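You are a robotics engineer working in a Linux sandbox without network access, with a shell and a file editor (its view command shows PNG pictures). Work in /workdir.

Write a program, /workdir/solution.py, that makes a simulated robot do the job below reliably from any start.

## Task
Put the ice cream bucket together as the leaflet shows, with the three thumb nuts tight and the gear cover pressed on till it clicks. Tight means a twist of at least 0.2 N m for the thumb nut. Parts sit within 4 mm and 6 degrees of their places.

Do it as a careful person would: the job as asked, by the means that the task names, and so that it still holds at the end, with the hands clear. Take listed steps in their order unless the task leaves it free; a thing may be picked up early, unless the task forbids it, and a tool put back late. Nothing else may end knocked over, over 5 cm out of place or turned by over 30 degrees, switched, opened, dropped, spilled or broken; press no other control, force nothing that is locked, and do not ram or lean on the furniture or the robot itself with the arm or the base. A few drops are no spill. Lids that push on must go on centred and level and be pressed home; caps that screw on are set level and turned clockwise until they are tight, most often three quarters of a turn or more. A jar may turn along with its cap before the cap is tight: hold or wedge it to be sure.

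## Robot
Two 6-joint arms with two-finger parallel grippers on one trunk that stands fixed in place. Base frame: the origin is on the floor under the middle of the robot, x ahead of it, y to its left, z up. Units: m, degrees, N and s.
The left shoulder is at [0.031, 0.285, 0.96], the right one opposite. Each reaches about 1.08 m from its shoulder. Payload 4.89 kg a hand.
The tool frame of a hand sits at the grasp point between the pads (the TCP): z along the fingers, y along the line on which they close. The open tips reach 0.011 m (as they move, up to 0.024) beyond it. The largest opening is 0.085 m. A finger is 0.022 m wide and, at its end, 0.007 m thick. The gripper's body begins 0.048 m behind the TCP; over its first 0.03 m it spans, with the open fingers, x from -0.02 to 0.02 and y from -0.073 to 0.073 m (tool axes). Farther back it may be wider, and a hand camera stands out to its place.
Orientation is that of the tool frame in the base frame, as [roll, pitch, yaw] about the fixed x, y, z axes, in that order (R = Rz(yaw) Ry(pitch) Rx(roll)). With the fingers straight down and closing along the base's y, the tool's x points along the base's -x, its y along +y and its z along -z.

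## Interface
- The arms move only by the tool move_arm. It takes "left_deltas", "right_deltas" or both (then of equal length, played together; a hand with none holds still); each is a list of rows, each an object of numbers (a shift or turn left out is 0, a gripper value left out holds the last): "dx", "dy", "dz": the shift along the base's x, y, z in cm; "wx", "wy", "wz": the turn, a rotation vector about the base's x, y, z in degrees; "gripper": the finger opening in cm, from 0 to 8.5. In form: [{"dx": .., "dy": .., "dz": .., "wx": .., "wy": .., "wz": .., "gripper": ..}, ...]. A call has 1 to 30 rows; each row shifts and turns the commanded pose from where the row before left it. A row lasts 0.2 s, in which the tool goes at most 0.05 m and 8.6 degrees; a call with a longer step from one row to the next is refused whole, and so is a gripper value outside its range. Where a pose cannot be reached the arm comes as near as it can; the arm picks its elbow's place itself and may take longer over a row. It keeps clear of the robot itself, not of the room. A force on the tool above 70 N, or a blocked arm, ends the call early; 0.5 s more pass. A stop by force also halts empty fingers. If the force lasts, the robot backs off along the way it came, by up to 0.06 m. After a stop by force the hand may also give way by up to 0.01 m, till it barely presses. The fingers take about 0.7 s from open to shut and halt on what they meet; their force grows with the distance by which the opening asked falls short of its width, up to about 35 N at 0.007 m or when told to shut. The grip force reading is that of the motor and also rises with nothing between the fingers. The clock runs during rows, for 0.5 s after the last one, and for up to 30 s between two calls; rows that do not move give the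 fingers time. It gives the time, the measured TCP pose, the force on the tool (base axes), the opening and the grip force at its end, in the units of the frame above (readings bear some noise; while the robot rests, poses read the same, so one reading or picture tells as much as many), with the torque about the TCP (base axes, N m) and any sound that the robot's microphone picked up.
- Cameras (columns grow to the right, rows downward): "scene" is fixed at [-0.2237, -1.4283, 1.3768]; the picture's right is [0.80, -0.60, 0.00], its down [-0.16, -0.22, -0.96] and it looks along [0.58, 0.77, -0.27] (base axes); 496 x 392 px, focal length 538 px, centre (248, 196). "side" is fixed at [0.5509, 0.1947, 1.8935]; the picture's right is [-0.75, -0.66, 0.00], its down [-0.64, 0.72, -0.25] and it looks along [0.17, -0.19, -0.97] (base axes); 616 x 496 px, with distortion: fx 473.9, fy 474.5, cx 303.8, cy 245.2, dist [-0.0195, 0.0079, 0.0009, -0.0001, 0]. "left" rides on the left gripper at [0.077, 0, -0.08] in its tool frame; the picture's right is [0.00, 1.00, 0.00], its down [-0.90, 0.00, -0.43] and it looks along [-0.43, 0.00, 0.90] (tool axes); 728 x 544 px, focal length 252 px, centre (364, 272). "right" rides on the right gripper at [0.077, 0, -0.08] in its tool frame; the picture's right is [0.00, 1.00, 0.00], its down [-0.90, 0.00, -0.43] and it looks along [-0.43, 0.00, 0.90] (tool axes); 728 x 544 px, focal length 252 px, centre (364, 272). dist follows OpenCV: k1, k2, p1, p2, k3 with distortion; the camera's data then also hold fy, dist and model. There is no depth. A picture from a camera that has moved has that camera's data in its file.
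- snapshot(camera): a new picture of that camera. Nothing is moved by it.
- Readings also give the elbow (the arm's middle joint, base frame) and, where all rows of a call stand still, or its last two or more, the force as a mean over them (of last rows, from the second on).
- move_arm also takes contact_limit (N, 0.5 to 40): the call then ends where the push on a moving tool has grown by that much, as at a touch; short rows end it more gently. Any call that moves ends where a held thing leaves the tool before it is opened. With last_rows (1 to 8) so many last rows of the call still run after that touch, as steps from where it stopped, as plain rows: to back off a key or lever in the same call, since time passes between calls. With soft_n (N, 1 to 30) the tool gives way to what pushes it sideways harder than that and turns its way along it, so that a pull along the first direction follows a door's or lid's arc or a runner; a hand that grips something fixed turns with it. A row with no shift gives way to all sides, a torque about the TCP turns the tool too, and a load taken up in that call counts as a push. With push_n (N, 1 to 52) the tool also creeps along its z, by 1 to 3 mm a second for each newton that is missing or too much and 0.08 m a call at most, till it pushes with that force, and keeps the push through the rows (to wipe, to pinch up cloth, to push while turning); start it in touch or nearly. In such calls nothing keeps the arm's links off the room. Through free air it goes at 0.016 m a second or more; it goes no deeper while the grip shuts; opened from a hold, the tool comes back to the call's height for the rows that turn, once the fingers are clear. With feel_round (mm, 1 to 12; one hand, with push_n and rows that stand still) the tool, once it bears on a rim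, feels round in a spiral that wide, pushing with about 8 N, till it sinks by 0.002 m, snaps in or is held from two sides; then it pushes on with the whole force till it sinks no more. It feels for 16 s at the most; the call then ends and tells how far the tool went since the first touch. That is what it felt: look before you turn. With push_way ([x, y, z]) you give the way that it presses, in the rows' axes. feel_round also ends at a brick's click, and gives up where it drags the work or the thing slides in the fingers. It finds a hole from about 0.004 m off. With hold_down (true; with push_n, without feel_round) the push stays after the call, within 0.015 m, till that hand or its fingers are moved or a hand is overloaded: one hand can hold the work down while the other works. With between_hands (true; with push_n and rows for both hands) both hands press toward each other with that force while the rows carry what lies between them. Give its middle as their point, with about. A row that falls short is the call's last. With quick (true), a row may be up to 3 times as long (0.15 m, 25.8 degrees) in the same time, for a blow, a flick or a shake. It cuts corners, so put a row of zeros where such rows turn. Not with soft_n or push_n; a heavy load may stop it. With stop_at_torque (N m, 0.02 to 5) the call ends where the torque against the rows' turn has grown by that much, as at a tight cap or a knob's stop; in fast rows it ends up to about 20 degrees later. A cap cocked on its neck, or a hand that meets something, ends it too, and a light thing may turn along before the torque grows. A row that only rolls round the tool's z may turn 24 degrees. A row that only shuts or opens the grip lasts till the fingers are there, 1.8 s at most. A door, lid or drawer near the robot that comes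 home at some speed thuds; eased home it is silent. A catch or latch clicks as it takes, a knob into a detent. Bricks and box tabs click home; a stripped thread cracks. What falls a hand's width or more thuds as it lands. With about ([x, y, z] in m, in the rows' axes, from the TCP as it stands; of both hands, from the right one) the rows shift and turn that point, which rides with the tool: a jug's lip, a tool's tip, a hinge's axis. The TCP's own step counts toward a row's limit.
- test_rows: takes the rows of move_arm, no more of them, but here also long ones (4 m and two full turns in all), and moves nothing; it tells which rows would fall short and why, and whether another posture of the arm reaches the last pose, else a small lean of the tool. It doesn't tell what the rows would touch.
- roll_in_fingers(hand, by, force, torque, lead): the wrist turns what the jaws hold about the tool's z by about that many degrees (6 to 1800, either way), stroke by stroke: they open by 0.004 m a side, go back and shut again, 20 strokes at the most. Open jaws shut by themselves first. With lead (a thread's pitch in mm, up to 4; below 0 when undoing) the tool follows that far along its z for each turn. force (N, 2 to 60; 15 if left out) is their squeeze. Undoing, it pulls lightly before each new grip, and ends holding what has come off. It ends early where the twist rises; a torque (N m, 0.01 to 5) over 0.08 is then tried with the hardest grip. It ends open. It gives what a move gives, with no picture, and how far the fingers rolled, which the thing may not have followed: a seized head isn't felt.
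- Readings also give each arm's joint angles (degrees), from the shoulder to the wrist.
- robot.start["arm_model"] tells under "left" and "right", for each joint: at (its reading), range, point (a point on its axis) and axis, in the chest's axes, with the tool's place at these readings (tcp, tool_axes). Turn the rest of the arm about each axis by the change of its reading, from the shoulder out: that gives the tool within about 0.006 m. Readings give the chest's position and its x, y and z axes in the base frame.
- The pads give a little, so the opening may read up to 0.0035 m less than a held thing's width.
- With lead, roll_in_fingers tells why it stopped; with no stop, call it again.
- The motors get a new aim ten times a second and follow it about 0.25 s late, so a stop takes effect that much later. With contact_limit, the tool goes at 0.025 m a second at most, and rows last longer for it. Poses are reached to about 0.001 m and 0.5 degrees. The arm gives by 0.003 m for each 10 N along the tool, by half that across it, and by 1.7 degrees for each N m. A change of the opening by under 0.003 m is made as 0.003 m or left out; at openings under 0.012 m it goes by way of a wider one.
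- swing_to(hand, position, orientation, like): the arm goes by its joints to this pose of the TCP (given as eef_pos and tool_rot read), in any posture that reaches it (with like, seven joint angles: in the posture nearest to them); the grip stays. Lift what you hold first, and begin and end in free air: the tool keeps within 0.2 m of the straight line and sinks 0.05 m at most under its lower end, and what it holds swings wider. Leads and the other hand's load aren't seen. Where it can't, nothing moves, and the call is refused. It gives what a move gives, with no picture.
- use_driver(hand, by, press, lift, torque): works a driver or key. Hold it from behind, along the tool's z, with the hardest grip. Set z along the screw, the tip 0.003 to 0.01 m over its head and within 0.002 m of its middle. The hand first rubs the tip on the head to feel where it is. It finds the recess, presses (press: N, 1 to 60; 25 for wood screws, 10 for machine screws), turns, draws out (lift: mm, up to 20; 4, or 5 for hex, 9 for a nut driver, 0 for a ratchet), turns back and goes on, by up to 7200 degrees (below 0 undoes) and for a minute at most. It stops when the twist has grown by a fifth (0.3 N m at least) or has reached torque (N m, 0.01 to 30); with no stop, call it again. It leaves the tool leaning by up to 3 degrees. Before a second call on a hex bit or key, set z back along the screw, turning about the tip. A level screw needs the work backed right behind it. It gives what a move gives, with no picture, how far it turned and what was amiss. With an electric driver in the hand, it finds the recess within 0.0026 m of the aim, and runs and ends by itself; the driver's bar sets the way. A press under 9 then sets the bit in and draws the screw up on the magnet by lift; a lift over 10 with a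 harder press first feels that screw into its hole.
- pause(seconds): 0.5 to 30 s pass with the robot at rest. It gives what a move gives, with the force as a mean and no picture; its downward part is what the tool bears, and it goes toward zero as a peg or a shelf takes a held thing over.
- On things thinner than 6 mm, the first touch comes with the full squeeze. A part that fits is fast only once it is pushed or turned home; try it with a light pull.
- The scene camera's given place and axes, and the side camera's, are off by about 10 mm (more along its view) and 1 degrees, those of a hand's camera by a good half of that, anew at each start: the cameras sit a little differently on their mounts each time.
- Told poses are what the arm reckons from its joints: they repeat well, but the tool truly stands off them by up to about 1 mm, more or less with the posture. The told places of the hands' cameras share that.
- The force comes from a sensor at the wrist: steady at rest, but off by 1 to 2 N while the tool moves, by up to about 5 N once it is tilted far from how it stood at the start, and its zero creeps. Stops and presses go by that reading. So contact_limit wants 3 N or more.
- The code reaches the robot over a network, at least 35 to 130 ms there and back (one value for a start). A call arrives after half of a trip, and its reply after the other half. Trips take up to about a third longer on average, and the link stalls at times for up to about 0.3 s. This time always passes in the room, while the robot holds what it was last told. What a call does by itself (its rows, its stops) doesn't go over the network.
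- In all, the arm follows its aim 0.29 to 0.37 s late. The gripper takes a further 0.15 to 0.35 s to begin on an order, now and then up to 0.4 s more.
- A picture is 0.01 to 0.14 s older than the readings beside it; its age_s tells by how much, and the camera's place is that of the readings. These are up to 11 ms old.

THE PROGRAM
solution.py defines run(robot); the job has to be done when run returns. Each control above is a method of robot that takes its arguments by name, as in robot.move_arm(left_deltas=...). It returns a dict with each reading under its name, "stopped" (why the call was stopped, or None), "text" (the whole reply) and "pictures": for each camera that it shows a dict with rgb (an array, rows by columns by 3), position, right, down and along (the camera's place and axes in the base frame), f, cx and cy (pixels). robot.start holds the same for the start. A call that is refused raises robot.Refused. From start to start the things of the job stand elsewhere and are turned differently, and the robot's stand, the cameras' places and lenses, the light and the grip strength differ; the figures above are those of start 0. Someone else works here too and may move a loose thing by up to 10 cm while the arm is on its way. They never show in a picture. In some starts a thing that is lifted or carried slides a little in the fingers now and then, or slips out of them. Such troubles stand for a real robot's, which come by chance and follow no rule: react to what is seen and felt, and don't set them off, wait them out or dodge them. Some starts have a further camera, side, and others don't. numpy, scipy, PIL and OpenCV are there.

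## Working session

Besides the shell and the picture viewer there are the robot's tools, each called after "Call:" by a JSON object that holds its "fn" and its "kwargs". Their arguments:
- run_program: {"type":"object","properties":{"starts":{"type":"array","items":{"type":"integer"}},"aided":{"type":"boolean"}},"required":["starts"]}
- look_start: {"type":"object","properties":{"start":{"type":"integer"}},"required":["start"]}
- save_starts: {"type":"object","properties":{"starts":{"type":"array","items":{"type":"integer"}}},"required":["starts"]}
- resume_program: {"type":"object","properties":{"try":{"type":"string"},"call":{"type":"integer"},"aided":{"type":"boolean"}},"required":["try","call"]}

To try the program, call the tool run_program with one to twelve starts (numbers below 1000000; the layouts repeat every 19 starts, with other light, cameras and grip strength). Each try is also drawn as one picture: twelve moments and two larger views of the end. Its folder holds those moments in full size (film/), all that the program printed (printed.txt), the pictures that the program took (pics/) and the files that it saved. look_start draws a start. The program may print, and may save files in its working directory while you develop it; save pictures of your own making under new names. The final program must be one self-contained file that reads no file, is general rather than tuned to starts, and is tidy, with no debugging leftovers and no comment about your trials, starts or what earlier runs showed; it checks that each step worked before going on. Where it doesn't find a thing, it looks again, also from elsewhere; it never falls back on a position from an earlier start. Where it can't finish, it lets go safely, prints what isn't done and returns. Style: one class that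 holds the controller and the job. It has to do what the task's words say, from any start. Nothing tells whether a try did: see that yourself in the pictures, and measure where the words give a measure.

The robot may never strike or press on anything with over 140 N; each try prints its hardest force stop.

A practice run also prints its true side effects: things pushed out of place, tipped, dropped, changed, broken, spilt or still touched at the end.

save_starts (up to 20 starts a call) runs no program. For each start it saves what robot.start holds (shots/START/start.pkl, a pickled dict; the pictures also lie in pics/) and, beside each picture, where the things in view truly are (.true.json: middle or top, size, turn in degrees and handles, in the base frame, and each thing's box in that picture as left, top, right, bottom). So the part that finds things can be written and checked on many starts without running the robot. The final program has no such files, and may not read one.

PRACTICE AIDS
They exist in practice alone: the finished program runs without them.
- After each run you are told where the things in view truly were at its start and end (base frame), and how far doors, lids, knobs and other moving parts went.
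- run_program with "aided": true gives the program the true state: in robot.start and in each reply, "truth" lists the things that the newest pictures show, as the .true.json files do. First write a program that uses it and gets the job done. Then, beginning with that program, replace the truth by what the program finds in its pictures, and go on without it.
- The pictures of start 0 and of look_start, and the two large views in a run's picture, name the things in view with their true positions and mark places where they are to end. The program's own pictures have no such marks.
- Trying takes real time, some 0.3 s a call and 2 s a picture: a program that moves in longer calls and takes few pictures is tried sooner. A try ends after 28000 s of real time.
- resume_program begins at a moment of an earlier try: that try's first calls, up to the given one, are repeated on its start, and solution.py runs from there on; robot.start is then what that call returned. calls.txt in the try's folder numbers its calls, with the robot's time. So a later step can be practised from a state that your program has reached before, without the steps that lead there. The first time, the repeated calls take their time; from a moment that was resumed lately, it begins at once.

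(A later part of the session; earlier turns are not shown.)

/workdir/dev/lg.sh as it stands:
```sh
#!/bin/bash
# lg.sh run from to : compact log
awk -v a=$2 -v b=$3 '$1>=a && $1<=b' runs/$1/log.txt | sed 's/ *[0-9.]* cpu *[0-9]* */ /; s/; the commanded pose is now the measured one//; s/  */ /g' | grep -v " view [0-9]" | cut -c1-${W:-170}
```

```bash
cd /workdir && cat dev/debug.py; sed -n 1,60p src/d_plan.py
```

```text
# ---- development only
import pickle, time as _time, traceback
NAMES={'ice cream bucket':'bucket','cream can':'can','dasher':'dasher','can lid':'lid','gear frame':'frame','crown gear':'gear','bucket crank':'crank','gear cover':'cover','thumb nut':'nut','crank rest':'rest'}
MID={'bucket':(-0.013,0,0.0875),'can':(0,0,0.0575),'dasher':(0,0,0.0825),'lid':(0,0,0.0145),'frame':(-0.0045,0,0.023),'gear':(0,0,0.011),'cover':(0,0,0.033),'nut':(0,0,0.0085),'rest':(0,0,0.052),'crank':(0.1025,0,-0.0325)}
np.set_printoptions(precision=1,suppress=True,linewidth=250)
class Spy:
    def __init__(s,robot,owner): s._r=robot;s._o=owner;s.n=0;s.start=robot.start;s.Refused=robot.Refused;s.truth=None
    def fill(s):
        if not all(h in (s.start.get('pictures') or {}) for h in HANDS): s.start=dict(s.start,pictures={h:s._r.snapshot(camera=h)['pictures'][h] for h in HANDS})
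        return s
    def __getattr__(s,k):
        f=getattr(s._r,k)
        def g(**a):
            s.n+=1
            r=f(**a)
            if r.get('truth'): s.truth=r['truth']
            return r
        return g
class Debug(Assembler):
    def __init__(s,robot):
        s.logf=open('log.txt','w');s.depth=0;s.views=[]
        Assembler.__init__(s,Spy(robot,s).fill())
    def log(s,*a): print(f'{s.robot.n:4d} {s.now["time"]:6.1f} cpu{_time.process_time():4.0f}',' '*s.depth+' '.join(map(str,a)),file=s.logf,flush=True)
    def err(s,t):
        tr=s.robot.truth
        if isinstance(tr,dict): tr=tr.get('things')
        c=[x for x in tr or [] if NAMES.get(x['name'])==t.kind]
        if not c: return ''
        m=carry(t.pose,MID[t.kind]);x=min(c,key=lambda x:np.linalg.norm(m-x['centre']))
        y=f" dyaw {wrap(yaw_of(t.pose)-x['yaw'],TURNED.get(t.kind,360)):.1f}" if t.kind in TURNED or t.kind=='cover' else ''
        return f"{t.kind} err {1000*(m-x['centre'])}{y} lean {lean_of(t.pose):.1f}/{x['tilt']}"
    def call(s,control,**a):
        try: r=Assembler.call(s,control,**a)
        finally:
            h=s.hand;n=len(a.get(h+'_deltas',[]))
            s.log(control,h[0],n,{k:v for k,v in a.items() if not k.endswith('deltas')} or '',1000*s.tool()[:3,3],f'gap {1000*s.gap():.1f} F',np.array(s.now[h+'_contact_force']),s.now.get('stopped') or '',*[l for l in s.now.get('text','').splitlines() if l.startswith(('heard','note','felt')) or 'short' in l])
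        return r
    def view(s):
        v=Assembler.view(s);s.log('view',s.robot.n,'settled',1000*(v.tool-s.tool())[:3,3]);v.n=s.robot.n;s.views.append((v.n,v.hand,v.tool,v.gap,v.focal,v.centre,s.robot.truth,[(t.kind,t.pose.copy()) for t in s.things],s.load and s.load.thing.kind));return v
    def fit_load(s,view):
        b=s.load.pose.copy()
        try: Assembler.fit_load(s,view)
        finally:
            d=difference(s.load.pose,b);s.log('LOAD %.2f/%d'%agreement([view],s.load.thing,s.things),'moved',1000*d[:3],np.degrees(d[3:]),s.err(s.load.thing))
    def fit_assembly(s,view):
        b=s.built[0].pose.copy()
        try: Assembler.fit_assembly(s,view)
        finally:
            d=difference(s.built[0].pose,b);s.log('ASM',' '.join('%s %.2f/%d'%(t.kind[:3],*agreement([view],t,s.things)) for t in s.built),'moved',1000*d[:3],np.degrees(d[3:]),s.err(s.built[0]))
    def check(s,view,thing,needed):
        b=thing.pose.copy()
        try: Assembler.check(s,view,thing,needed)
        finally:
            if needed or not np.allclose(b,thing.pose): s.log('CHECK %.2f/%d'%agreement([view],thing,s.things),needed,'moved',1000*difference(thing.pose,b)[:3],s.err(thing))
    def take_stock(s):
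        Assembler.take_stock(s)
        for t in s.things: s.log('FOUND',t.kind,1000*t.pose[:3,3],round(yaw_of(t.pose)),s.err(t))
        for h in HANDS:
            d=difference(s.lenses[h].mount,s.lenses[h].told);s.log('MOUNT',h,1000*d[:3],np.degrees(d[3:]))
    def dump(s,name):
        try:
            pickle.dump(s.views,open('views.pkl','wb'))
            pickle.dump(dict(n=s.robot.n,lenses=s.lenses,hand=s.hand,table=s.table,things=[(t.kind,t.pose) for t in s.things],built=[s.things.index(t) for t in s.built]),open(name+'.pkl','wb'))
        except Exception as e: s.log('dump failed',e)
    def install(s,kind,stud):
        s.dump('state%d'%len(s.built));Assembler.install(s,kind,stud)
    def confirm(s,thing,stud):
        try: Assembler.confirm(s,thing,stud)
        finally:
            d=difference(thing.pose,s.seat_of(thing.kind,stud));s.log('SITS',1000*d[:3],np.degrees(d[3:]),s.err(thing))
def _trace(name):
    f=getattr(Debug,name)
    def g(s,*a,**k):
        s.log('>',name,*[x.kind if hasattr(x,'kind') else f'{x.thing.kind} {x.hand} tilt {180-lean_of(x.thing.pose@x.grip):.0f} cost {x.cost:.0f}' if hasattr(x,'thing') else x for x in a if not callable(x) and not isinstance(x,(list,np.ndarray))]);s.depth+=1
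        try: return f(s,*a,**k)
        except (Mishap,Impasse) as e:
            if not getattr(e,'told',0): s.log('!!',type(e).__name__,e);e.told=1
            raise
        finally: s.depth-=1
    setattr(Debug,name,g)
for _n in 'take_stock bring_bucket_near pull_bucket shift_aside take lift set_down let_go insert line_up sink tighten press_home confirm find_again find_slot free_hand put_away search_near search_round fit park'.split(): _trace(_n)
_print=print
def print(*a,**k):
    if k or not str(a[0]).endswith(' fitted') or 'not' in str(a[0]): _print(*a,**k)
def run(robot):
    d=Debug(robot)
    try: d.work()
    except Exception: _print(traceback.format_exc()[-900:])
    d.dump('end');_print('built',len(d.built),'t',round(d.now['time']),'cpu',round(_time.process_time()),'calls',d.robot.n)


# ---------------------------------------------------------------- how each part is held, and where it belongs

TABLE = 0.74
CLUTTER_HEIGHT = 0.3
NUT_PITCH, NUT_TORQUE = 1.0, 0.35
ROUND = tuple(range(0, 360, 15))


def hold(width, opening, spots, height, leeway=0):
    """In mm.  spots: poses whose y is a closing line; height: that of the pads over a spot, or by leeway more."""
    return SimpleNamespace(width=width / 1000, opening=opening / 1000, release=min(WIDEST, (width + 14) / 1000),
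                           spots=spots, height=height / 1000, leeway=leeway / 1000)


def seating(host, height, gates, yaws=ROUND, proud=0.0, tilt=20):
    """In mm and degrees.  host: the part it is centred on; height: over the bucket's foot; gates: heights over the
    seat at which it is lined up; yaws: its turns on the host; proud: how far over the seat it first rests; tilt:
    the hand's most."""
    return SimpleNamespace(host=host, height=height / 1000, gates=np.array(gates) / 1000, yaws=yaws,
                           proud=proud / 1000, tilt=tilt)


def on_wall(radius):
    return [pose(yaw=yaw) @ pose((0, side * radius / 1000, 0)) for yaw in ROUND for side in (1, -1)]


CENTRED = [pose(yaw=yaw) for yaw in ROUND]
ON_SHAFT = [pose((x, 0, 0), yaw) for x in (0.078, 0.068, 0.088) for yaw in (0, 180)]
ON_CRANK_ARM = [pose((0.1332, 0, -0.035), yaw) for yaw in (90, 270)]
# On a part that stands upright the height is that of the pads' lowest corner, on a tumbled one that of their middle.
HOLDS = dict(
    bucket=hold(13, 30, on_wall(93.5), 121),
    can=hold(5, 26, on_wall(46.6), 90, leeway=8),
    dasher=hold(10, 36, CENTRED, 132),
    lid=hold(30, 52, CENTRED, 14.5),
    frame=hold(74, 85, [pose(yaw=yaw) for yaw in (48, 228, -48, 132)], 1.5),
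    nut=hold(26, 46, CENTRED, 5),
    gear=hold(21, 42, CENTRED, 11),
    crank=hold(8, 30, ON_SHAFT, -9),
    cover=hold(18, 40, CENTRED, 50))
TUMBLED_HOLDS = dict(
    can=hold(5, 26, on_wall(46.6), 102, leeway=6),
    dasher=hold(10, 36, CENTRED, 135),
    lid=hold(30, 52, CENTRED, 27),
    nut=hold(26, 44, CENTRED, 10.5),
    gear=hold(52, 70, CENTRED, 3.3),
    crank=hold(6, 26, ON_CRANK_ARM + [spot @ pose(roll=roll) for spot in ON_SHAFT for roll in (90, -90)], 0),
    cover=hold(71, 85, CENTRED, 28))
SEATS = dict(
    can=seating('bucket', 15.5, [130, 16]),
    dasher=seating('can', 19.5, [113], yaws=(0, 180)),
    lid=seating('can', 120.5, [66, 12]),
    frame=seating('bucket', 151.5, [35, 26], yaws=(0,)),
    nut=seating('bucket', 163.4, [14], proud=6, tilt=0),
    gear=seating('frame', 163.5, [24]),
    crank=seating('frame', 187, [19], yaws=(0,), tilt=30),
    cover=seating('frame', 163.5, [40, 9], yaws=(0,), proud=1.2, tilt=0))
STEPS = [('can', None), ('dasher', None), ('lid', None), ('frame', None), *[('nut', stud) for stud in STUDS],
```

```bash
cd /workdir && W=190 dev/lg.sh 020_start76 305 420 | grep -v "CHECK" | cut -c1-190 | head -150
```

```text
 306 move_arm r 1 [ 668.9 -380.5 850.3] gap 8.3 F [-0.4 0.2 -1. ] 
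 306 > lift 0.05
 307 move_arm r 9 [ 668.9 -380.4 900.6] gap 8.3 F [ 0.3 0.6 -2.2] 
 308 LOAD 0.55/235 moved [ 0.8 -0.7 0. ] [-0.1 0. 0.5] crank err [1. 0.9 1.4] dyaw -0.5 lean 0.5/1
 308 > insert None 0.0
 309 move_arm r 15 [ 691.8 -210.5 986.3] gap 8.3 F [ 0. 0. -2.3] 
 310 LOAD 0.61/235 moved [ 0. -0. 0.1] [-0.1 0. 0. ] crank err [0.9 0.6 1. ] dyaw -0.7 lean 0.4/1
 310 ASM buc 0.73/305 can 0.84/44 das 0.00/0 lid 0.40/83 fra 0.62/235 nut 0.72/67 nut 0.00/0 nut 0.42/67 gea 0.00/0 moved [ 1.3 1.6 -0.4] [-0. -0.2 -0.3] bucket err [1.5 1.7 0.3] dyaw -0.9 l
 310 > line_up
 311 move_arm r 10 {'contact_limit': 5} [ 691.8 -209.5 960.1] gap 8.3 F [ 0. 0.1 -2.1] 
 312 LOAD 0.65/235 moved [-0. -0.1 0.1] [0. 0. 0.] crank err [1.4 0.6 0.8] dyaw -0.7 lean 0.2/0
 312 ASM buc 0.77/509 can 0.89/70 das 0.00/0 lid 0.32/76 fra 0.44/190 nut 0.85/69 nut 0.00/0 nut 0.33/67 gea 0.00/0 moved [ 0.1 0.7 -0. ] [0. 0.1 0. ] bucket err [1.7 2.4 0.3] dyaw -0.9 lean
 313 move_arm r 5 {'contact_limit': 5} [ 691.6 -208.6 960.6] gap 8.3 F [ 0.2 0.5 -2.3] 
 314 LOAD 0.64/235 moved [-0. -0.1 0. ] [ 0. -0. 0.] crank err [0.9 0.7 0.2] dyaw -0.2 lean 0.2/0
 314 ASM buc 0.79/506 can 0.92/71 das 0.00/0 lid 0.37/77 fra 0.39/195 nut 0.76/69 nut 0.00/0 nut 0.32/67 gea 0.00/0 moved [-0.3 0. -0. ] [-0. 0.1 0.1] bucket err [1.5 2.5 0.3] dyaw -0.8 lean
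 315 move_arm r 5 {'contact_limit': 5} [ 692.6 -208.5 961.2] gap 8.3 F [-0.4 0.5 -1.4] 
 316 LOAD 0.63/235 moved [-0. 0.1 0. ] [ 0. 0. -0.] crank err [1.2 1.4 0.9] dyaw -0.7 lean 0.4/1
 316 ASM buc 0.77/502 can 0.93/71 das 0.00/0 lid 0.42/78 fra 0.34/196 nut 0.78/67 nut 0.00/0 nut 0.44/67 gea 0.00/0 moved [ 0. -0.2 0.2] [-0. -0. -0.] bucket err [1.5 2.3 0.5] dyaw -0.9 lean
 316 > sink 0.019 0.0
 317 move_arm r 15 {'contact_limit': 5} [ 691.8 -208.5 952.9] gap 8.3 F [-0.1 0.1 -2.6] stopped in row 7 (right hand): the force on the tool changed by as much as was asked; the commanded po
 318 move_arm r 7 {'contact_limit': 15} [ 692.3 -208.6 965.3] gap 8.3 F [-0.1 0.6 -2.5] 
 319 LOAD 0.66/235 moved [0.4 0.1 6.4] [-0. 5.3 -0.1] crank err [0.9 0.7 0.3] dyaw -0.6 lean 5.2/6
 319 ASM buc 0.77/483 can 0.88/71 das 0.00/0 lid 0.43/81 fra 0.43/193 nut 0.86/67 nut 0.00/0 nut 0.49/67 gea 0.00/0 moved [0.1 0.1 0.1] [ 0. -0. -0.] bucket err [1.6 2.5 0.5] dyaw -0.9 lean 
 319 > line_up
 320 move_arm r 6 {'contact_limit': 5} [ 692.3 -209.2 960.7] gap 8.3 F [-0.1 0.5 -2. ] 
 321 LOAD 0.62/235 moved [-0. -0.1 0.1] [0. 0. 0.] crank err [1.2 0.6 0.1] dyaw -0.1 lean 0.1/0
 321 ASM buc 0.75/513 can 0.82/68 das 0.00/0 lid 0.70/85 fra 0.43/202 nut 0.79/70 nut 0.00/0 nut 0.58/69 gea 0.00/0 moved [-0.3 -0.5 -0.1] [-0. 0.1 -0.1] bucket err [1.5 2.1 0.4] dyaw -0.9 l
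 322 move_arm r 5 {'contact_limit': 5} [ 692.4 -210.2 960. ] gap 8.3 F [-0.1 0.6 -2. ] 
 323 LOAD 0.61/235 moved [ 0. -0. 0.1] [ 0. 0. -0.] crank err [1.3 0.9 0.5] dyaw -0.1 lean 0.1/0
 323 ASM buc 0.75/514 can 0.88/67 das 0.00/0 lid 0.55/86 fra 0.49/207 nut 0.81/70 nut 0.00/0 nut 0.36/69 gea 0.00/0 moved [ 0.1 0.2 -0.1] [ 0. -0. 0.1] bucket err [1.6 2.2 0.3] dyaw -0.9 lea
 324 move_arm r 5 {'contact_limit': 5} [ 691.6 -210.5 959.8] gap 8.3 F [ 0.3 0.4 -1.8] 
 325 LOAD 0.62/235 moved [-0. 0. 0.] [-0. 0. 0.] crank err [1.1 0.5 0.3] dyaw -0.6 lean 0.6/0
 325 ASM buc 0.79/517 can 0.85/66 das 0.00/0 lid 0.56/86 fra 0.49/208 nut 0.84/70 nut 0.00/0 nut 0.28/69 gea 0.00/0 moved [-0.2 0.1 -0.1] [-0. 0. 0.1] bucket err [1.4 2.3 0.2] dyaw -0.8 lean
 325 > sink 0.019 0.0
 326 move_arm r 15 {'contact_limit': 5} [ 692.2 -209.3 952.5] gap 8.3 F [ 0. -0.2 -2.4] stopped in row 7 (right hand): the force on the tool changed by as much as was asked; the commanded po
 327 move_arm r 3 {'push_n': 7, 'feel_round': 3, 'push_way': [0, 0, -1]} [ 691.8 -210.4 947.1] gap 8.8 F [-0.3 -0.5 -2.1] stopped in row 3 (right hand): it sank and bears again, or is held f
 328 move_arm r 7 {'contact_limit': 5} [ 691.8 -210.1 947.2] gap 8.8 F [-0.8 0. -0.6] stopped in row 3 (right hand): the force on the tool changed by as much as was asked; the commanded pose
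 329 move_arm r 8 {'contact_limit': 15} [ 692.5 -209.9 965.6] gap 8.3 F [ 0.3 0.3 -2.6] 
 330 LOAD 0.63/435 moved [ 1.2 -0.2 7.1] [ 0.7 6.3 -0. ] crank err [1.7 0.2 0.5] dyaw 0.1 lean 7.4/8
 330 ASM buc 0.77/501 can 0.89/68 das 0.00/0 lid 0.63/84 fra 0.30/196 nut 0.76/69 nut 0.00/0 nut 0.62/68 gea 0.00/0 moved [ 0.2 -1.2 0.2] [-0. 0. -0.] bucket err [1.6 2.2 0.4] dyaw -0.8 lean
 330 > line_up
 331 move_arm r 6 {'contact_limit': 5} [ 692.1 -212.9 959. ] gap 8.3 F [-0.7 0. -2.1] 
 332 LOAD 0.58/432 moved [0.1 0.1 0.1] [-0. 0.1 -0.1] crank err [1.3 0.6 0.9] dyaw -0.5 lean 0.1/0
 332 ASM buc 0.79/565 can 0.87/62 das 0.00/0 lid 0.61/90 fra 0.58/231 nut 0.83/73 nut 0.00/0 nut 0.35/72 gea 0.00/0 moved [-0.4 -0.3 -0.2] [-0. 0.1 0.1] bucket err [1.3 2. 0.2] dyaw -0.7 lea
 333 move_arm r 5 {'contact_limit': 5} [ 693.3 -211.7 958.5] gap 8.3 F [-0.6 -0.1 -2. ] 
 334 LOAD 0.58/432 moved [0. 0. 0.] [0. 0.1 0. ] crank err [1.2 0.9 0.6] dyaw -0.1 lean 0.2/0
 334 ASM buc 0.80/567 can 0.75/62 das 0.00/0 lid 0.43/90 fra 0.61/235 nut 0.78/73 nut 0.00/0 nut 0.30/71 gea 0.00/0 moved [0.1 0.2 0. ] [ 0. -0. 0.1] bucket err [1.4 2.2 0.2] dyaw -0.6 lean 
 335 move_arm r 5 {'contact_limit': 5} [ 692.7 -212.6 958.3] gap 8.3 F [-0.3 0.2 -2.6] 
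 336 LOAD 0.59/431 moved [-0. 0.1 -0. ] [-0. -0. -0.1] crank err [ 1. -0.1 1.3] dyaw -0.5 lean 0.4/0
 336 ASM buc 0.80/562 can 0.84/62 das 0.00/0 lid 0.48/90 fra 0.62/235 nut 0.81/73 nut 0.00/0 nut 0.29/72 gea 0.00/0 moved [-0.2 -0.2 -0. ] [-0. 0. 0.1] bucket err [1.2 2. 0.2] dyaw -0.6 lean
 336 > sink 0.019 0.0
 337 move_arm r 15 {'contact_limit': 5} [ 692.2 -212.5 951.6] gap 8.3 F [ 0. 0.1 -1.8] stopped in row 6 (right hand): the force on the tool changed by as much as was asked; the commanded pos
 338 move_arm r 3 {'push_n': 7, 'feel_round': 3, 'push_way': [0, 0, -1]} [ 693.3 -215.8 941.7] gap 8.3 F [-0.2 0. -1.6] stopped in row 3 (right hand): it sank and bears again, or is held fro
 339 move_arm r 7 {'contact_limit': 5} [ 693.3 -215.9 941.6] gap 8.3 F [-0.6 0.8 -0.9] stopped in row 3 (right hand): the force on the tool changed by as much as was asked; the commanded pos
 340 move_arm r 8 {'contact_limit': 15} [ 693. -216.1 959.3] gap 8.3 F [-0.3 0.2 -1.9] 
 341 LOAD 0.58/407 moved [0.9 0.1 3.8] [ 1.2 3.4 -0.4] crank err [1. 0.2 0.8] dyaw -0.4 lean 1.9/2
 341 ASM buc 0.81/580 can 0.78/58 das 0.00/0 lid 0.66/89 fra 0.68/230 nut 0.81/72 nut 0.00/0 nut 0.35/73 gea 0.00/0 moved [ 0.1 -0.1 -0. ] [ 0. 0. -0.] bucket err [1.3 1.9 0.2] dyaw -0.6 lea
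 341 !! Mishap the crank does not go in
 341 > free_hand
 341 > put_away
 342 move_arm r 23 {'contact_limit': 12} [ 693.4 -215.6 1050.5] gap 8.3 F [ 0.5 0.1 -2.1] 
 342 > set_down
 343 move_arm r 18 [ 850.9 -268.9 834.4] gap 8.3 F [ 0. -0.4 -2.5] 
 344 LOAD 0.65/408 moved [ 0.2 0.1 -0.3] [ 0.1 -0. 0. ] crank err [1. 0.2 0.5] dyaw -0.5 lean 29.1/29
 345 move_arm r 11 {'contact_limit': 5} [ 851.9 -268.1 801.3] gap 8.3 F [ 0.5 -0.3 -2.8] 
 346 move_arm r 12 {'contact_limit': 4} [ 851.8 -268.3 796.1] gap 8.3 F [ 0.1 0.3 -2.4] stopped in row 5 (right hand): the force on the tool changed by as much as was asked; the commanded po
 346 > let_go
 347 move_arm r 1 [ 851.8 -268.2 796.2] gap 21.6 F [ 0.2 0.3 -0.8] 
 348 move_arm r 8 [ 859.2 -260.6 839.6] gap 21.6 F [-0.3 0.2 -1.4] 
 349 > find_again crank
 350 > search_round crank 0.17
 351 move_arm r 11 [ 805.1 -323.9 972.4] gap 85.3 F [ 0.4 0.1 -0.4] 
 353 move_arm r 14 [ 796.9 -287.2 972.1] gap 85.3 F [ 0.1 -0.2 -0.2] 
 354 > search_near crank 0.17
 354 > fit crank None
 354 > take crank right tilt 19 cost 45
 355 move_arm r 15 [ 849.3 -256.2 987.3] gap 29.9 F [ 0.1 0. -1.1] 
 357 move_arm r 9 [ 864.2 -253.1 845.1] gap 29.9 F [ 0.3 0.3 -0.9] 
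 359 move_arm r 14 {'contact_limit': 6} [ 854.1 -265.7 798. ] gap 29.9 F [ 0.5 0.2 -1.2] 
 361 move_arm r 1 [ 854.1 -265.7 798. ] gap 8.8 F [ 0.6 0.2 -1.1] 
 361 > lift 0.05
 362 move_arm r 9 [ 854.3 -265.7 847.7] gap 8.8 F [ 0.4 -0.1 -3.6] 
 363 LOAD 0.59/235 moved [ 1. -0.6 0.1] [0. 0.1 0.3] crank err [1.6 0.4 0.4] dyaw -0.1 lean 28.6/29
 363 > insert None 0.0
 364 move_arm r 16 [ 692.6 -212.6 987. ] gap 8.8 F [ 0. 1. -1.9] 
 365 LOAD 0.60/238 moved [ 0.2 -0.2 -0.2] [ 0.1 -0.2 0.1] crank err [1.5 1. 0.7] dyaw -0.8 lean 0.3/0
 365 ASM buc 0.80/347 can 0.87/42 das 0.00/0 lid 0.62/87 fra 0.70/269 nut 0.88/69 nut 0.00/0 nut 0.32/67 gea 0.00/0 moved [ 0.1 -0.1 -0.1] [ 0. -0. -0.] bucket err [1.4 1.7 0.1] dyaw -0.6 le
 365 > line_up
 366 move_arm r 10 {'contact_limit': 5} [ 692.4 -211.7 961.9] gap 8.8 F [-0.2 0.5 -2.4] 
 367 LOAD 0.64/238 moved [ 0. -0. -0.1] [ 0.1 -0. 0.1] crank err [0.9 1. 0.6] dyaw -0.9 lean 0.4/0
 367 ASM buc 0.80/548 can 0.87/63 das 0.00/0 lid 0.51/88 fra 0.61/239 nut 0.80/71 nut 0.00/0 nut 0.25/70 gea 0.00/0 moved [-0.1 0.1 0. ] [0. 0. 0.] bucket err [1.3 1.9 0.2] dyaw -0.6 lean 0.
 368 move_arm r 5 {'contact_limit': 5} [ 692.5 -211.5 961.4] gap 8.8 F [-0.2 -0.1 -1.8] 
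 369 LOAD 0.62/238 moved [-0. -0. -0.1] [ 0.1 -0. 0. ] crank err [0.9 1. 0.2] dyaw -0.4 lean 0.3/1
 369 ASM buc 0.80/545 can 0.91/63 das 0.00/0 lid 0.43/88 fra 0.62/244 nut 0.74/72 nut 0.00/0 nut 0.28/70 gea 0.00/0 moved [ 0.1 0.3 -0.1] [ 0. -0. 0.] bucket err [1.3 2.1 0.1] dyaw -0.6 lean
 370 move_arm r 5 {'contact_limit': 5} [ 693.8 -211.5 961.2] gap 8.8 F [-0.3 0.2 -1.9] 
 371 LOAD 0.64/238 moved [ 0. 0. -0.1] [ 0. -0. 0.] crank err [ 0.8 0.4 -0.1] dyaw -0.4 lean 0.3/0
 371 ASM buc 0.80/551 can 0.77/65 das 0.00/0 lid 0.52/88 fra 0.60/238 nut 0.75/72 nut 0.00/0 nut 0.26/71 gea 0.00/0 moved [-0.1 -0. -0. ] [0. 0. 0.] bucket err [1.2 2.1 0. ] dyaw -0.6 lean 0
 371 > sink 0.019 0.0
 372 move_arm r 15 {'contact_limit': 5} [ 692.1 -211.4 953.8] gap 8.8 F [ 0. 0.4 -2.3] stopped in row 7 (right hand): the force on the tool changed by as much as was asked; the commanded pos
 373 move_arm r 7 {'contact_limit': 15} [ 692.3 -211.2 965.4] gap 8.8 F [-0.3 0.2 -2.1] 
 374 LOAD 0.58/226 moved [ 0.7 -0.3 3.7] [-0. 3.2 0.1] crank err [0.9 0.5 0.3] dyaw -1.0 lean 3.3/4
 374 ASM buc 0.80/550 can 0.84/65 das 0.00/0 lid 0.37/87 fra 0.62/234 nut 0.80/71 nut 0.15/8 nut 0.31/70 gea 0.00/0 moved [ 0.1 -0. -0.1] [ 0. -0.1 -0.1] bucket err [ 1.2 2.1 -0. ] dyaw -0.6
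 374 > line_up
 375 move_arm r 6 {'contact_limit': 5} [ 692.5 -211.8 960.4] gap 8.8 F [-0.4 0.3 -2.1] 
 376 LOAD 0.59/221 moved [0.2 0.3 0. ] [-0.1 0.2 -0.1] crank err [1.8 0.4 0.4] dyaw -0.3 lean 0.2/0
 376 ASM buc 0.79/581 can 0.85/61 das 0.00/0 lid 0.43/92 fra 0.60/234 nut 0.81/73 nut 0.00/0 nut 0.36/72 gea 0.00/0 moved [ 0.2 -0.1 0.2] [-0. 0. -0.] bucket err [1.4 2.1 0.1] dyaw -0.7 lean
 377 move_arm r 5 {'contact_limit': 5} [ 692.6 -212.5 960.2] gap 8.8 F [-0.3 0.4 -2.2] 
 378 LOAD 0.63/221 moved [0. 0. 0.] [0. 0. 0.] crank err [1.7 0.4 0.3] dyaw -0.7 lean 0.2/0
 378 ASM buc 0.82/577 can 0.78/60 das 0.00/0 lid 0.39/90 fra 0.63/239 nut 0.73/73 nut 0.00/0 nut 0.30/72 gea 0.00/0 moved [-0.2 -0.2 0. ] [-0. 0.1 0.1] bucket err [1.3 1.9 0.1] dyaw -0.5 lea
 379 move_arm r 5 {'contact_limit': 5} [ 692.7 -212.6 960.6] gap 8.8 F [-0.3 0.9 -2.6] 
 380 LOAD 0.62/221 moved [-0. -0. -0.] [-0. 0. -0.] crank err [1.7 0.5 0.6] dyaw -0.8 lean 0.3/0
 380 ASM buc 0.82/583 can 0.77/60 das 0.00/0 lid 0.48/91 fra 0.63/238 nut 0.72/73 nut 0.00/0 nut 0.27/72 gea 0.00/0 moved [-0. -0.3 -0. ] [-0. 0. 0.] bucket err [1.3 1.7 0.1] dyaw -0.5 lean 
 380 > sink 0.019 0.0
 381 move_arm r 15 {'contact_limit': 5} [ 692.2 -211.7 953.1] gap 8.8 F [ 0.1 0.4 -2. ] stopped in row 6 (right hand): the force on the tool changed by as much as was asked; the commanded po
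 382 move_arm r 3 {'push_n': 7, 'feel_round': 3, 'push_way': [0, 0, -1]} [ 690.9 -214.6 946.3] gap 8.8 F [-0.3 0.1 0.4] stopped in row 3 (right hand): it sank and bears again, or is held fro
 383 move_arm r 7 {'contact_limit': 5} [ 691.1 -214.6 946.1] gap 8.8 F [0. 0.5 0.5] stopped in row 4 (right hand): the force on the tool changed by as much as was asked; the commanded pose n
 384 move_arm r 8 {'contact_limit': 15} [ 691.3 -214.4 965.1] gap 8.8 F [-0.2 0.9 -2.4] 
 385 LOAD 0.61/364 moved [1.3 0. 5.5] [ 0.6 4.7 -0.2] crank err [1.6 0.1 0.2] dyaw -0.3 lean 5.4/6
 385 ASM buc 0.80/582 can 0.78/60 das 0.00/0 lid 0.47/88 fra 0.64/231 nut 0.73/72 nut 0.33/10 nut 0.24/70 gea 0.00/0 moved [-0.1 -0.3 0.1] [ 0. -0. -0.3] bucket err [1.3 2.3 0.2] dyaw 0.2 le
 385 > line_up
 386 move_arm r 6 {'contact_limit': 5} [ 692.8 -214. 959.3] gap 8.8 F [-0.2 0.3 -2.3] 
 387 LOAD 0.67/362 moved [ 0.9 0.1 -0.1] [-0.1 0.6 -0. ] crank err [ 1.4 -0.8 1.2] dyaw 0.1 lean 0.8/1
 387 ASM buc 0.83/616 can 0.84/50 das 0.00/0 lid 0.48/87 fra 0.70/245 nut 0.68/72 nut 0.18/17 nut 0.29/72 gea 0.00/0 moved [-0.1 -0.1 0.1] [-0. 0. -0.1] bucket err [1.2 2.3 0.3] dyaw 0.1 lea
 388 move_arm r 5 {'contact_limit': 5} [ 692.6 -213.9 958.6] gap 8.8 F [-0.2 0.2 -1.4] 
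 389 LOAD 0.66/358 moved [ 0.2 -0.1 -0.1] [0.1 0.1 0. ] crank err [ 1.5 -1.5 1.4] dyaw 0.0 lean 0.1/0
 389 ASM buc 0.83/624 can 0.75/48 das 0.00/0 lid 0.42/86 fra 0.67/252 nut 0.67/73 nut 0.19/16 nut 0.32/72 gea 0.00/0 moved [ 0.1 -0.3 -0.1] [-0.1 -0. -0. ] bucket err [1.3 2.1 0.2] dyaw 0.1 
 390 move_arm r 5 {'contact_limit': 5} [ 692.7 -212.9 959.1] gap 8.8 F [-0.4 0.3 -1.7] 
 391 LOAD 0.65/357 moved [0.1 0. 0. ] [0. 0.1 0. ] crank err [ 1.2 -1.4 1.8] dyaw 0.0 lean 0.1/0
 391 ASM buc 0.80/624 can 0.83/49 das 0.00/0 lid 0.52/86 fra 0.69/257 nut 0.78/73 nut 0.15/15 nut 0.32/72 gea 0.00/0 moved [-0. 0.3 -0.1] [ 0.1 0. -0.1] bucket err [1.3 2.3 0.1] dyaw 0.0 lea
 391 > sink 0.019 0.0
 392 move_arm r 15 {'contact_limit': 5} [ 692. -213.8 952.7] gap 8.8 F [-0.5 0.5 0.4] stopped in row 6 (right hand): the force on the tool changed by as much as was asked; the commanded pose
 393 move_arm r 3 {'push_n': 7, 'feel_round': 3, 'push_way': [0, 0, -1]} [ 691.3 -213.5 944.8] gap 8.8 F [-0.3 -0.2 -0.7] stopped in row 3 (right hand): it sank and bears again, or is held f
 394 move_arm r 6 {'contact_limit': 5} [ 691.1 -213.6 944.5] gap 8.8 F [-0.3 -0.2 -1.7] stopped in row 4 (right hand): the force on the tool changed by as much as was asked; the commanded po
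 394 > let_go
 395 move_arm r 1 [ 691.1 -213.6 944.6] gap 21.6 F [-0.3 0. -0.3] 
 396 move_arm r 8 [ 693.3 -225.8 987.3] gap 21.6 F [-0.5 0.3 -0.3] 
 396 > confirm crank None
 397 move_arm r 7 [ 686.7 -157.5 973.3] gap 85.3 F [ 0.4 0.2 -0.8] 
 399 move_arm r 14 [ 664.1 -143.7 971.4] gap 85.3 F [-0.3 0. -1.4] 
 400 ASM buc 0.59/373 can 0.85/42 das 0.25/19 lid 0.40/84 fra 0.73/619 nut 0.67/67 nut 0.66/30 nut 0.15/67 gea 0.72/96 moved [-0.3 0.8 0.1] [ 0.1 0. -0.1] bucket err [1.1 0.8 0.3] dyaw -0.1 
 400 ASM buc 0.63/359 can 0.78/50 das 0.69/24 lid 0.45/87 fra 0.68/579 nut 0.76/62 nut 0.56/29 nut 0.51/64 gea 0.71/105 moved [-0.7 -0.4 0.1] [ 0.1 0. -0.1] bucket err [0.4 0.3 0.4] dyaw -0.
 400 SITS [-0.7 -1. 3. ] [-1.1 -0.7 -0.7] crank err [-1.6 -2.6 3.5] dyaw -0.9 lean 1.3/0
 400 !! Mishap the crank does not sit right
 400 > free_hand
 400 > let_go
 401 move_arm r 1 [ 664.1 -143.7 971.4] gap 85.3 F [-0.5 0.2 -1.3] 
 402 move_arm r 8 [ 663.5 -143.7 1016.8] gap 85.3 F [ 0.3 0.5 -1.1] 
 402 > find_again crank
 403 > search_round crank 0.17
 404 move_arm r 7 [ 661.6 -250.2 972. ] gap 85.3 F [ 0. 0.4 -0.3] 
```

```bash
cd /workdir && cat dev/lib.py; cat src/a_geo.py | sed -n 1,190p
```

```text
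import os,sys,glob,pickle,json,time
os.environ.setdefault('OPENBLAS_NUM_THREADS','1')
for f in sorted(glob.glob('/workdir/src/[a-e]_*.py')): exec(compile(open(f).read(),f,'exec'))
np.set_printoptions(precision=2,suppress=True,linewidth=200)
NAMES={'ice cream bucket':'bucket','cream can':'can','dasher':'dasher','can lid':'lid','gear frame':'frame','crown gear':'gear','bucket crank':'crank','gear cover':'cover','thumb nut':'nut','crank rest':'rest'}
MID={'bucket':(-0.013,0,0.0875),'can':(0,0,0.0575),'dasher':(0,0,0.0825),'lid':(0,0,0.0145),'frame':(-0.0045,0,0.023),'gear':(0,0,0.011),'cover':(0,0,0.033),'nut':(0,0,0.0085),'rest':(0,0,0.052),'crank':(0.1025,0,-0.0325)}
def true_pose(t):
    n=NAMES[t['name']]
    T=pose(t['centre'],t['yaw'],-t['tilt'] if n=='crank' else 0)@pose(-np.array(MID[n]))
    if n!='crank' and t['foot_top_z'][0]==0.74: T[2,3]=0.74
    r=Thing(n,T);r.raw=t;return r
def true_things(s):
    seen={}
    for f in glob.glob(f'/workdir/shots/{s%19}/pics/*.true.json'):
        for t in json.load(open(f))['things']:
            if t['name'] in NAMES: seen[(t['name'],tuple(t['centre']))]=t
    return [true_pose(t) for k,t in sorted(seen.items())]
def tool_of(now,hand):
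    r,p,y=now[hand+'_tool_rot'];return pose(now[hand+'_eef_pos'],y,p,r)
def new_lens(D,hand):
    told=inverse(tool_of(D['last'],hand))@told_camera(D['pic']);return SimpleNamespace(told=told,mount=told.copy())
def load_view(f,lenses,hand=None):
    D=pickle.load(open(f,'rb'))
    hand=min(HANDS,key=lambda h:np.linalg.norm(np.array(D['last'][h+'_eef_pos'])-D['pic']['position']))
    if hand not in lenses: lenses[hand]=new_lens(D,hand)
    v=make_view(D['pic'],hand,D['last'][hand+'_finger_gap'],lenses[hand]);v.file=f;v.truth=D['truth'];return v
def survey_views(s,lenses): return [load_view(f,lenses) for f in sorted(glob.glob(f'/workdir/runs/011_start{s}/[lr]0?.pkl'))]
STARTS=(20,22,23,24,25,26,27,28,29,33)
def draw(view,kind,place,others=(),size=440,pad=8):
    E=outline(view,kind,place,others);uv=in_picture(view,E,inverse(camera_of(view))@place)[1]
    if not len(E): return np.zeros((size,size,3),np.uint8)
    met=pulls(view,E,place,2).met
    lo,hi=uv.min(0),uv.max(0);m=(lo+hi)/2;half=max((hi-lo).max()/2+pad,20);k=size/2/half
    A=np.array([[k,0,size/2-k*m[0]],[0,k,size/2-k*m[1]]]);im=cv2.warpAffine(view.rgb[...,::-1].copy(),A,(size,size),flags=cv2.INTER_CUBIC)
    im=(255*(im/255.)**0.8).astype(np.uint8)
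    for p,ok in zip(uv@A[:,:2].T+A[:,2],met):
        x,y=int(p[0]+.5),int(p[1]+.5)
        if 1<=x<size-1 and 1<=y<size-1: im[y-1:y+1,x-1:x+1]=(255,255,0) if ok else (255,0,255)
    return im
def tile(ims,cols,out='/workdir/pics/m.png'):
    H=max(i.shape[0] for i in ims);W=max(i.shape[1] for i in ims);rows=(len(ims)+cols-1)//cols
    M=np.zeros((rows*H,cols*W,3),np.uint8)
    for i,im in enumerate(ims): M[i//cols*H:i//cols*H+im.shape[0],i%cols*W:i%cols*W+im.shape[1]]=im
    cv2.imwrite(out,M)
def run_views(d):
    """views of a debug run by call number, each with the scene as it was thought to be before the look"""
    S=pickle.load(open(f'{d}/end.pkl','rb'));V=pickle.load(open(f'{d}/views.pkl','rb'))
    files=sorted((f for f in glob.glob(f'{d}/pics/*.json') if 'true' not in f and '/000_' not in f),key=lambda f:int(os.path.basename(f).split('_')[0]))[-len(V):]
    return {n:(fn[:-5]+'.png',h,T,g,f,c,tr,th,ld,S['lenses'][h]) for fn,(n,h,T,g,f,c,tr,th,ld) in zip(files,V)}
def get_view(R,n):
    fn,h,T,g,f,c,tr,th,ld,lens=R[n];rgb=cv2.imread(fn)[...,::-1].copy()
    image=cv2.GaussianBlur(rgb.astype(np.float32)@MIX.T,(0,0),0.6)
    v=SimpleNamespace(hand=h,tool=T,gap=g,lens=lens,rgb=rgb,focal=f,centre=c,clear=None,image=image*np.float32(110/np.percentile(image[::4,::4,0],65)),file=fn,truth=tr)
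    return v,[Thing(k,p.copy()) for k,p in th]
def pick(th,kind,near=None):
    c=[t for t in th if t.kind==kind];t=c[0] if near is None else min(c,key=lambda t:np.linalg.norm(t.pose[:2,3]-near))
    return t,[o for o in th if o is not t]

def pic_files(d): return sorted((f for f in glob.glob(f'{d}/pics/*.json') if 'true' not in f and '/000_' not in f),key=lambda f:int(os.path.basename(f).split('_')[0]))
def picture_of(f):
    p=json.load(open(f));p['rgb']=cv2.imread(f[:-4]+'png')[...,::-1].copy();return p
def told_mounts():
    st=pickle.load(open('/workdir/shots/0/start.pkl','rb'));out={}
    for h in HANDS:
        told=inverse(tool_of(st,h))@told_camera(st['pictures'][h]);out[h]=SimpleNamespace(told=told,mount=told.copy())
    return out
def replay_views(d,first=0,count=14,lenses=None):
    lenses=lenses or told_mounts();V=[]
    for f in pic_files(d)[first:first+count]:
        h='left' if f.endswith('left.json') else 'right';v=make_view(picture_of(f),h,0.085,lenses[h]);v.file=f;V.append(v)
    return V,lenses
"""Puts the ice cream bucket together: can, dasher, lid, frame, three nuts, crown gear, crank, cover."""
import math
from collections import Counter
from contextlib import suppress
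from functools import lru_cache
from itertools import chain, islice, product
from types import SimpleNamespace

import cv2
import numpy as np
from numpy.linalg import inv as inverse
from scipy.spatial.transform import Rotation

UP = np.array([0.0, 0.0, 1.0])


# ---------------------------------------------------------------- poses (4 x 4 matrices)

def turn(axis, degrees):
    return Rotation.from_rotvec(np.asarray(axis, float) * degrees, degrees=True).as_matrix()


def pose(place=(0, 0, 0), yaw=0.0, pitch=0.0, roll=0.0):
    out = np.eye(4)
    out[:3, :3] = Rotation.from_euler('xyz', [roll, pitch, yaw], degrees=True).as_matrix()
    out[:3, 3] = place
    return out


def carry(a, points):
    return np.asarray(points, float) @ a[:3, :3].T + a[:3, 3]


def nudged(a, step):
    """The pose shifted by step[:3] and turned about its own origin by step[3:] (rad), in the outer axes."""
    out = a.copy()
    out[:3, 3] += step[:3]
    out[:3, :3] = Rotation.from_rotvec(step[3:]).as_matrix() @ a[:3, :3]
    return out


def difference(a, b):
    """The step that takes pose b to pose a."""
    return np.r_[a[:3, 3] - b[:3, 3], Rotation.from_matrix(a[:3, :3] @ b[:3, :3].T).as_rotvec()]


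def yaw_of(a):
    return math.degrees(math.atan2(a[1, 0], a[0, 0]))


def lean_of(a):
    return math.degrees(math.acos(min(1.0, max(-1.0, a[2, 2]))))


def wrap(degrees, period=360.0):
    return (degrees + period / 2) % period - period / 2


def unit(v):
    return v / np.maximum(np.linalg.norm(v, axis=-1, keepdims=True), 1e-12)


def grid_of(*axes):
    return np.stack(np.meshgrid(*axes, indexing='ij'), -1).reshape(-1, len(axes))


# ---------------------------------------------------------------- solids (given in mm)

def rod(foot, length, radius, bore=0.0, along='z', yaw=0.0):
    """A cylinder or cone; radius and bore are one value, or one for each end."""
    frame = pose(yaw=yaw) @ pose(np.array(foot) / 1000, pitch=90 * (along == 'x'))
    return SimpleNamespace(frame=frame, half=None, length=length / 1000,
                           radius=np.ones(2) * radius / 1000, bore=np.ones(2) * bore / 1000)


def box(xs, ys, zs, yaw=0.0, roll=0.0):
    spans = np.array([xs, ys, zs]) / 1000
    return SimpleNamespace(frame=pose(yaw=yaw) @ pose(spans.mean(1), roll=roll),
                           half=(spans[:, 1] - spans[:, 0]) / 2)


def cone_span(eye, rays, radius, length):
    """Where rays enter and leave an endless cone about z."""
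    slope = (radius[1] - radius[0]) / length
    r0, dr = radius[0] + slope * eye[2], slope * rays[:, 2]
    a = rays[:, 0] ** 2 + rays[:, 1] ** 2 - dr ** 2
    a = np.where(abs(a) < 1e-14, 1e-14, a)
    b = rays[:, :2] @ eye[:2] - r0 * dr
    square = b * b - a * (eye[:2] @ eye[:2] - r0 ** 2)
    root = np.sqrt(np.maximum(square, 0))
    t0, t1 = (-b - root) / a, (-b + root) / a
    enter = np.where((a < 0) & (dr < 0), -np.inf, t0)
    leave = np.where((a < 0) & (dr > 0), np.inf, t1)
    missed = (square < 0) & (a > 0)
    return np.where(missed, np.inf, enter), np.where(missed, -np.inf, leave)


def first_hit(solids, eye, rays):
    """For each ray, the multiple of it at which it first meets a solid, and that solid's index (or -1)."""
    best, which = np.full(len(rays), np.inf), np.full(len(rays), -1)
    for index, solid in enumerate(solids):
        o = (eye - solid.frame[:3, 3]) @ solid.frame[:3, :3]
        d = rays @ solid.frame[:3, :3]
        d = np.where(abs(d) < 1e-12, 1e-12, d)
        if solid.half is not None:
            a, b = (-solid.half - o) / d, (solid.half - o) / d
            enter, leave = np.minimum(a, b).max(1), np.maximum(a, b).min(1)
        else:
            a, b = -o[2] / d[:, 2], (solid.length - o[2]) / d[:, 2]
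            enter, leave = cone_span(o, d, solid.radius, solid.length)
            enter, leave = np.maximum(enter, np.minimum(a, b)), np.minimum(leave, np.maximum(a, b))
            if solid.bore[0]:
                a, b = cone_span(o, d, solid.bore, solid.length)
                enter = np.where((a <= enter) & (enter <= b), b, enter)
        hit = (enter < leave) & (enter > 0) & (enter < best)
        best[hit], which[hit] = enter[hit], index
    return best, which


def distance_to(solids, points):
    """How far each point lies outside the nearest of the solids (below zero: inside)."""
    best = np.full(len(points), np.inf)
    for solid in solids:
        p = (points - solid.frame[:3, 3]) @ solid.frame[:3, :3]
        if solid.half is not None:
            over = abs(p) - solid.half
        else:
            share, r = np.clip(p[:, 2] / solid.length, 0, 1), np.hypot(p[:, 0], p[:, 1])
            radial = r - np.interp(share, [0, 1], solid.radius)
            if solid.bore[0]:
                radial = np.maximum(radial, np.interp(share, [0, 1], solid.bore) - r)
            over = np.c_[radial, abs(p[:, 2] - solid.length / 2) - solid.length / 2]
        best = np.minimum(best, np.linalg.norm(np.maximum(over, 0), axis=1) + np.minimum(over.max(1), 0))
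    return best


def stations(length, spacing):
    count = max(1, round(length / spacing))
    return (np.arange(count) + 0.5) / count


def edges_of(solid, spacing, eye=None):
    """Rows of (point, tangent, outward normal) on a solid's sharp edges, or on a rod's outline from an eye."""
    rows = []
    if solid.half is not None:
        for k in range(3 if eye is None else 0):
            for signs in ((1, 1), (1, -1), (-1, 1), (-1, -1)):
                out = np.insert(np.array(signs, float), k, 0)
                along = np.outer(2 * stations(2 * solid.half[k], spacing) - 1, np.eye(3)[k])
                rows.append(np.broadcast_arrays((out + along) * solid.half, np.eye(3)[k], unit(out)))
    elif eye is None:
        for radii, side in ((solid.radius, 1), (solid.bore, -1)):
            for end in (0, 1) if radii[0] else ():
                angle = 2 * np.pi * stations(max(2 * np.pi * radii[end], 16 * spacing), spacing)
                radial = np.c_[np.cos(angle), np.sin(angle), 0 * angle]
                rows.append((radial * radii[end] + UP * end * solid.length, np.cross(UP, radial),
                             unit(side * radial + (2 * end - 1) * UP)))
    else:
        o = (eye - solid.frame[:3, 3]) @ solid.frame[:3, :3]
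        slope = (solid.radius[1] - solid.radius[0]) / solid.length
        cosine = (solid.radius[0] + slope * o[2]) / max(math.hypot(o[0], o[1]), 1e-9)
        for side in (1, -1) if abs(cosine) < 0.95 else ():
            angle = math.atan2(o[1], o[0]) + side * math.acos(cosine)
            radial = np.array([math.cos(angle), math.sin(angle), 0])
            line = UP + slope * radial
            points = radial * solid.radius[0] + np.outer(stations(solid.length, spacing) * solid.length, line)
            rows.append(np.broadcast_arrays(points, unit(line), radial))
    if not rows:
        return np.zeros((0, 3, 3))
    rows = np.concatenate([np.stack(row, 1) for row in rows]) @ solid.frame[:3, :3].T
    rows[:, 0] += solid.frame[:3, 3]
    return rows


def skin_of(solids, spacing):
    """Points all over the solids' surfaces."""
    points = []
    for solid in solids:
        if solid.half is not None:
            steps = [np.linspace(-1, 1, 2 + int(2 * half / spacing)) for half in solid.half]
            grid = np.stack(np.meshgrid(*steps), -1).reshape(-1, 3)
            own = grid[abs(grid).max(1) == 1] * solid.half
        else:
            angle, share = np.meshgrid(2 * np.pi * stations(2 * np.pi * solid.radius.max() + 4 * spacing, spacing),
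                                       np.linspace(0, 1, 2 + int(solid.length / spacing)))
            radius = np.interp(share, [0, 1], solid.radius)
            own = np.stack([radius * np.cos(angle), radius * np.sin(angle), share * solid.length], -1).reshape(-1, 3)
        points.append(carry(solid.frame, own))
    points = np.concatenate(points)
    return points[distance_to(solids, points) > -0.0005]
```

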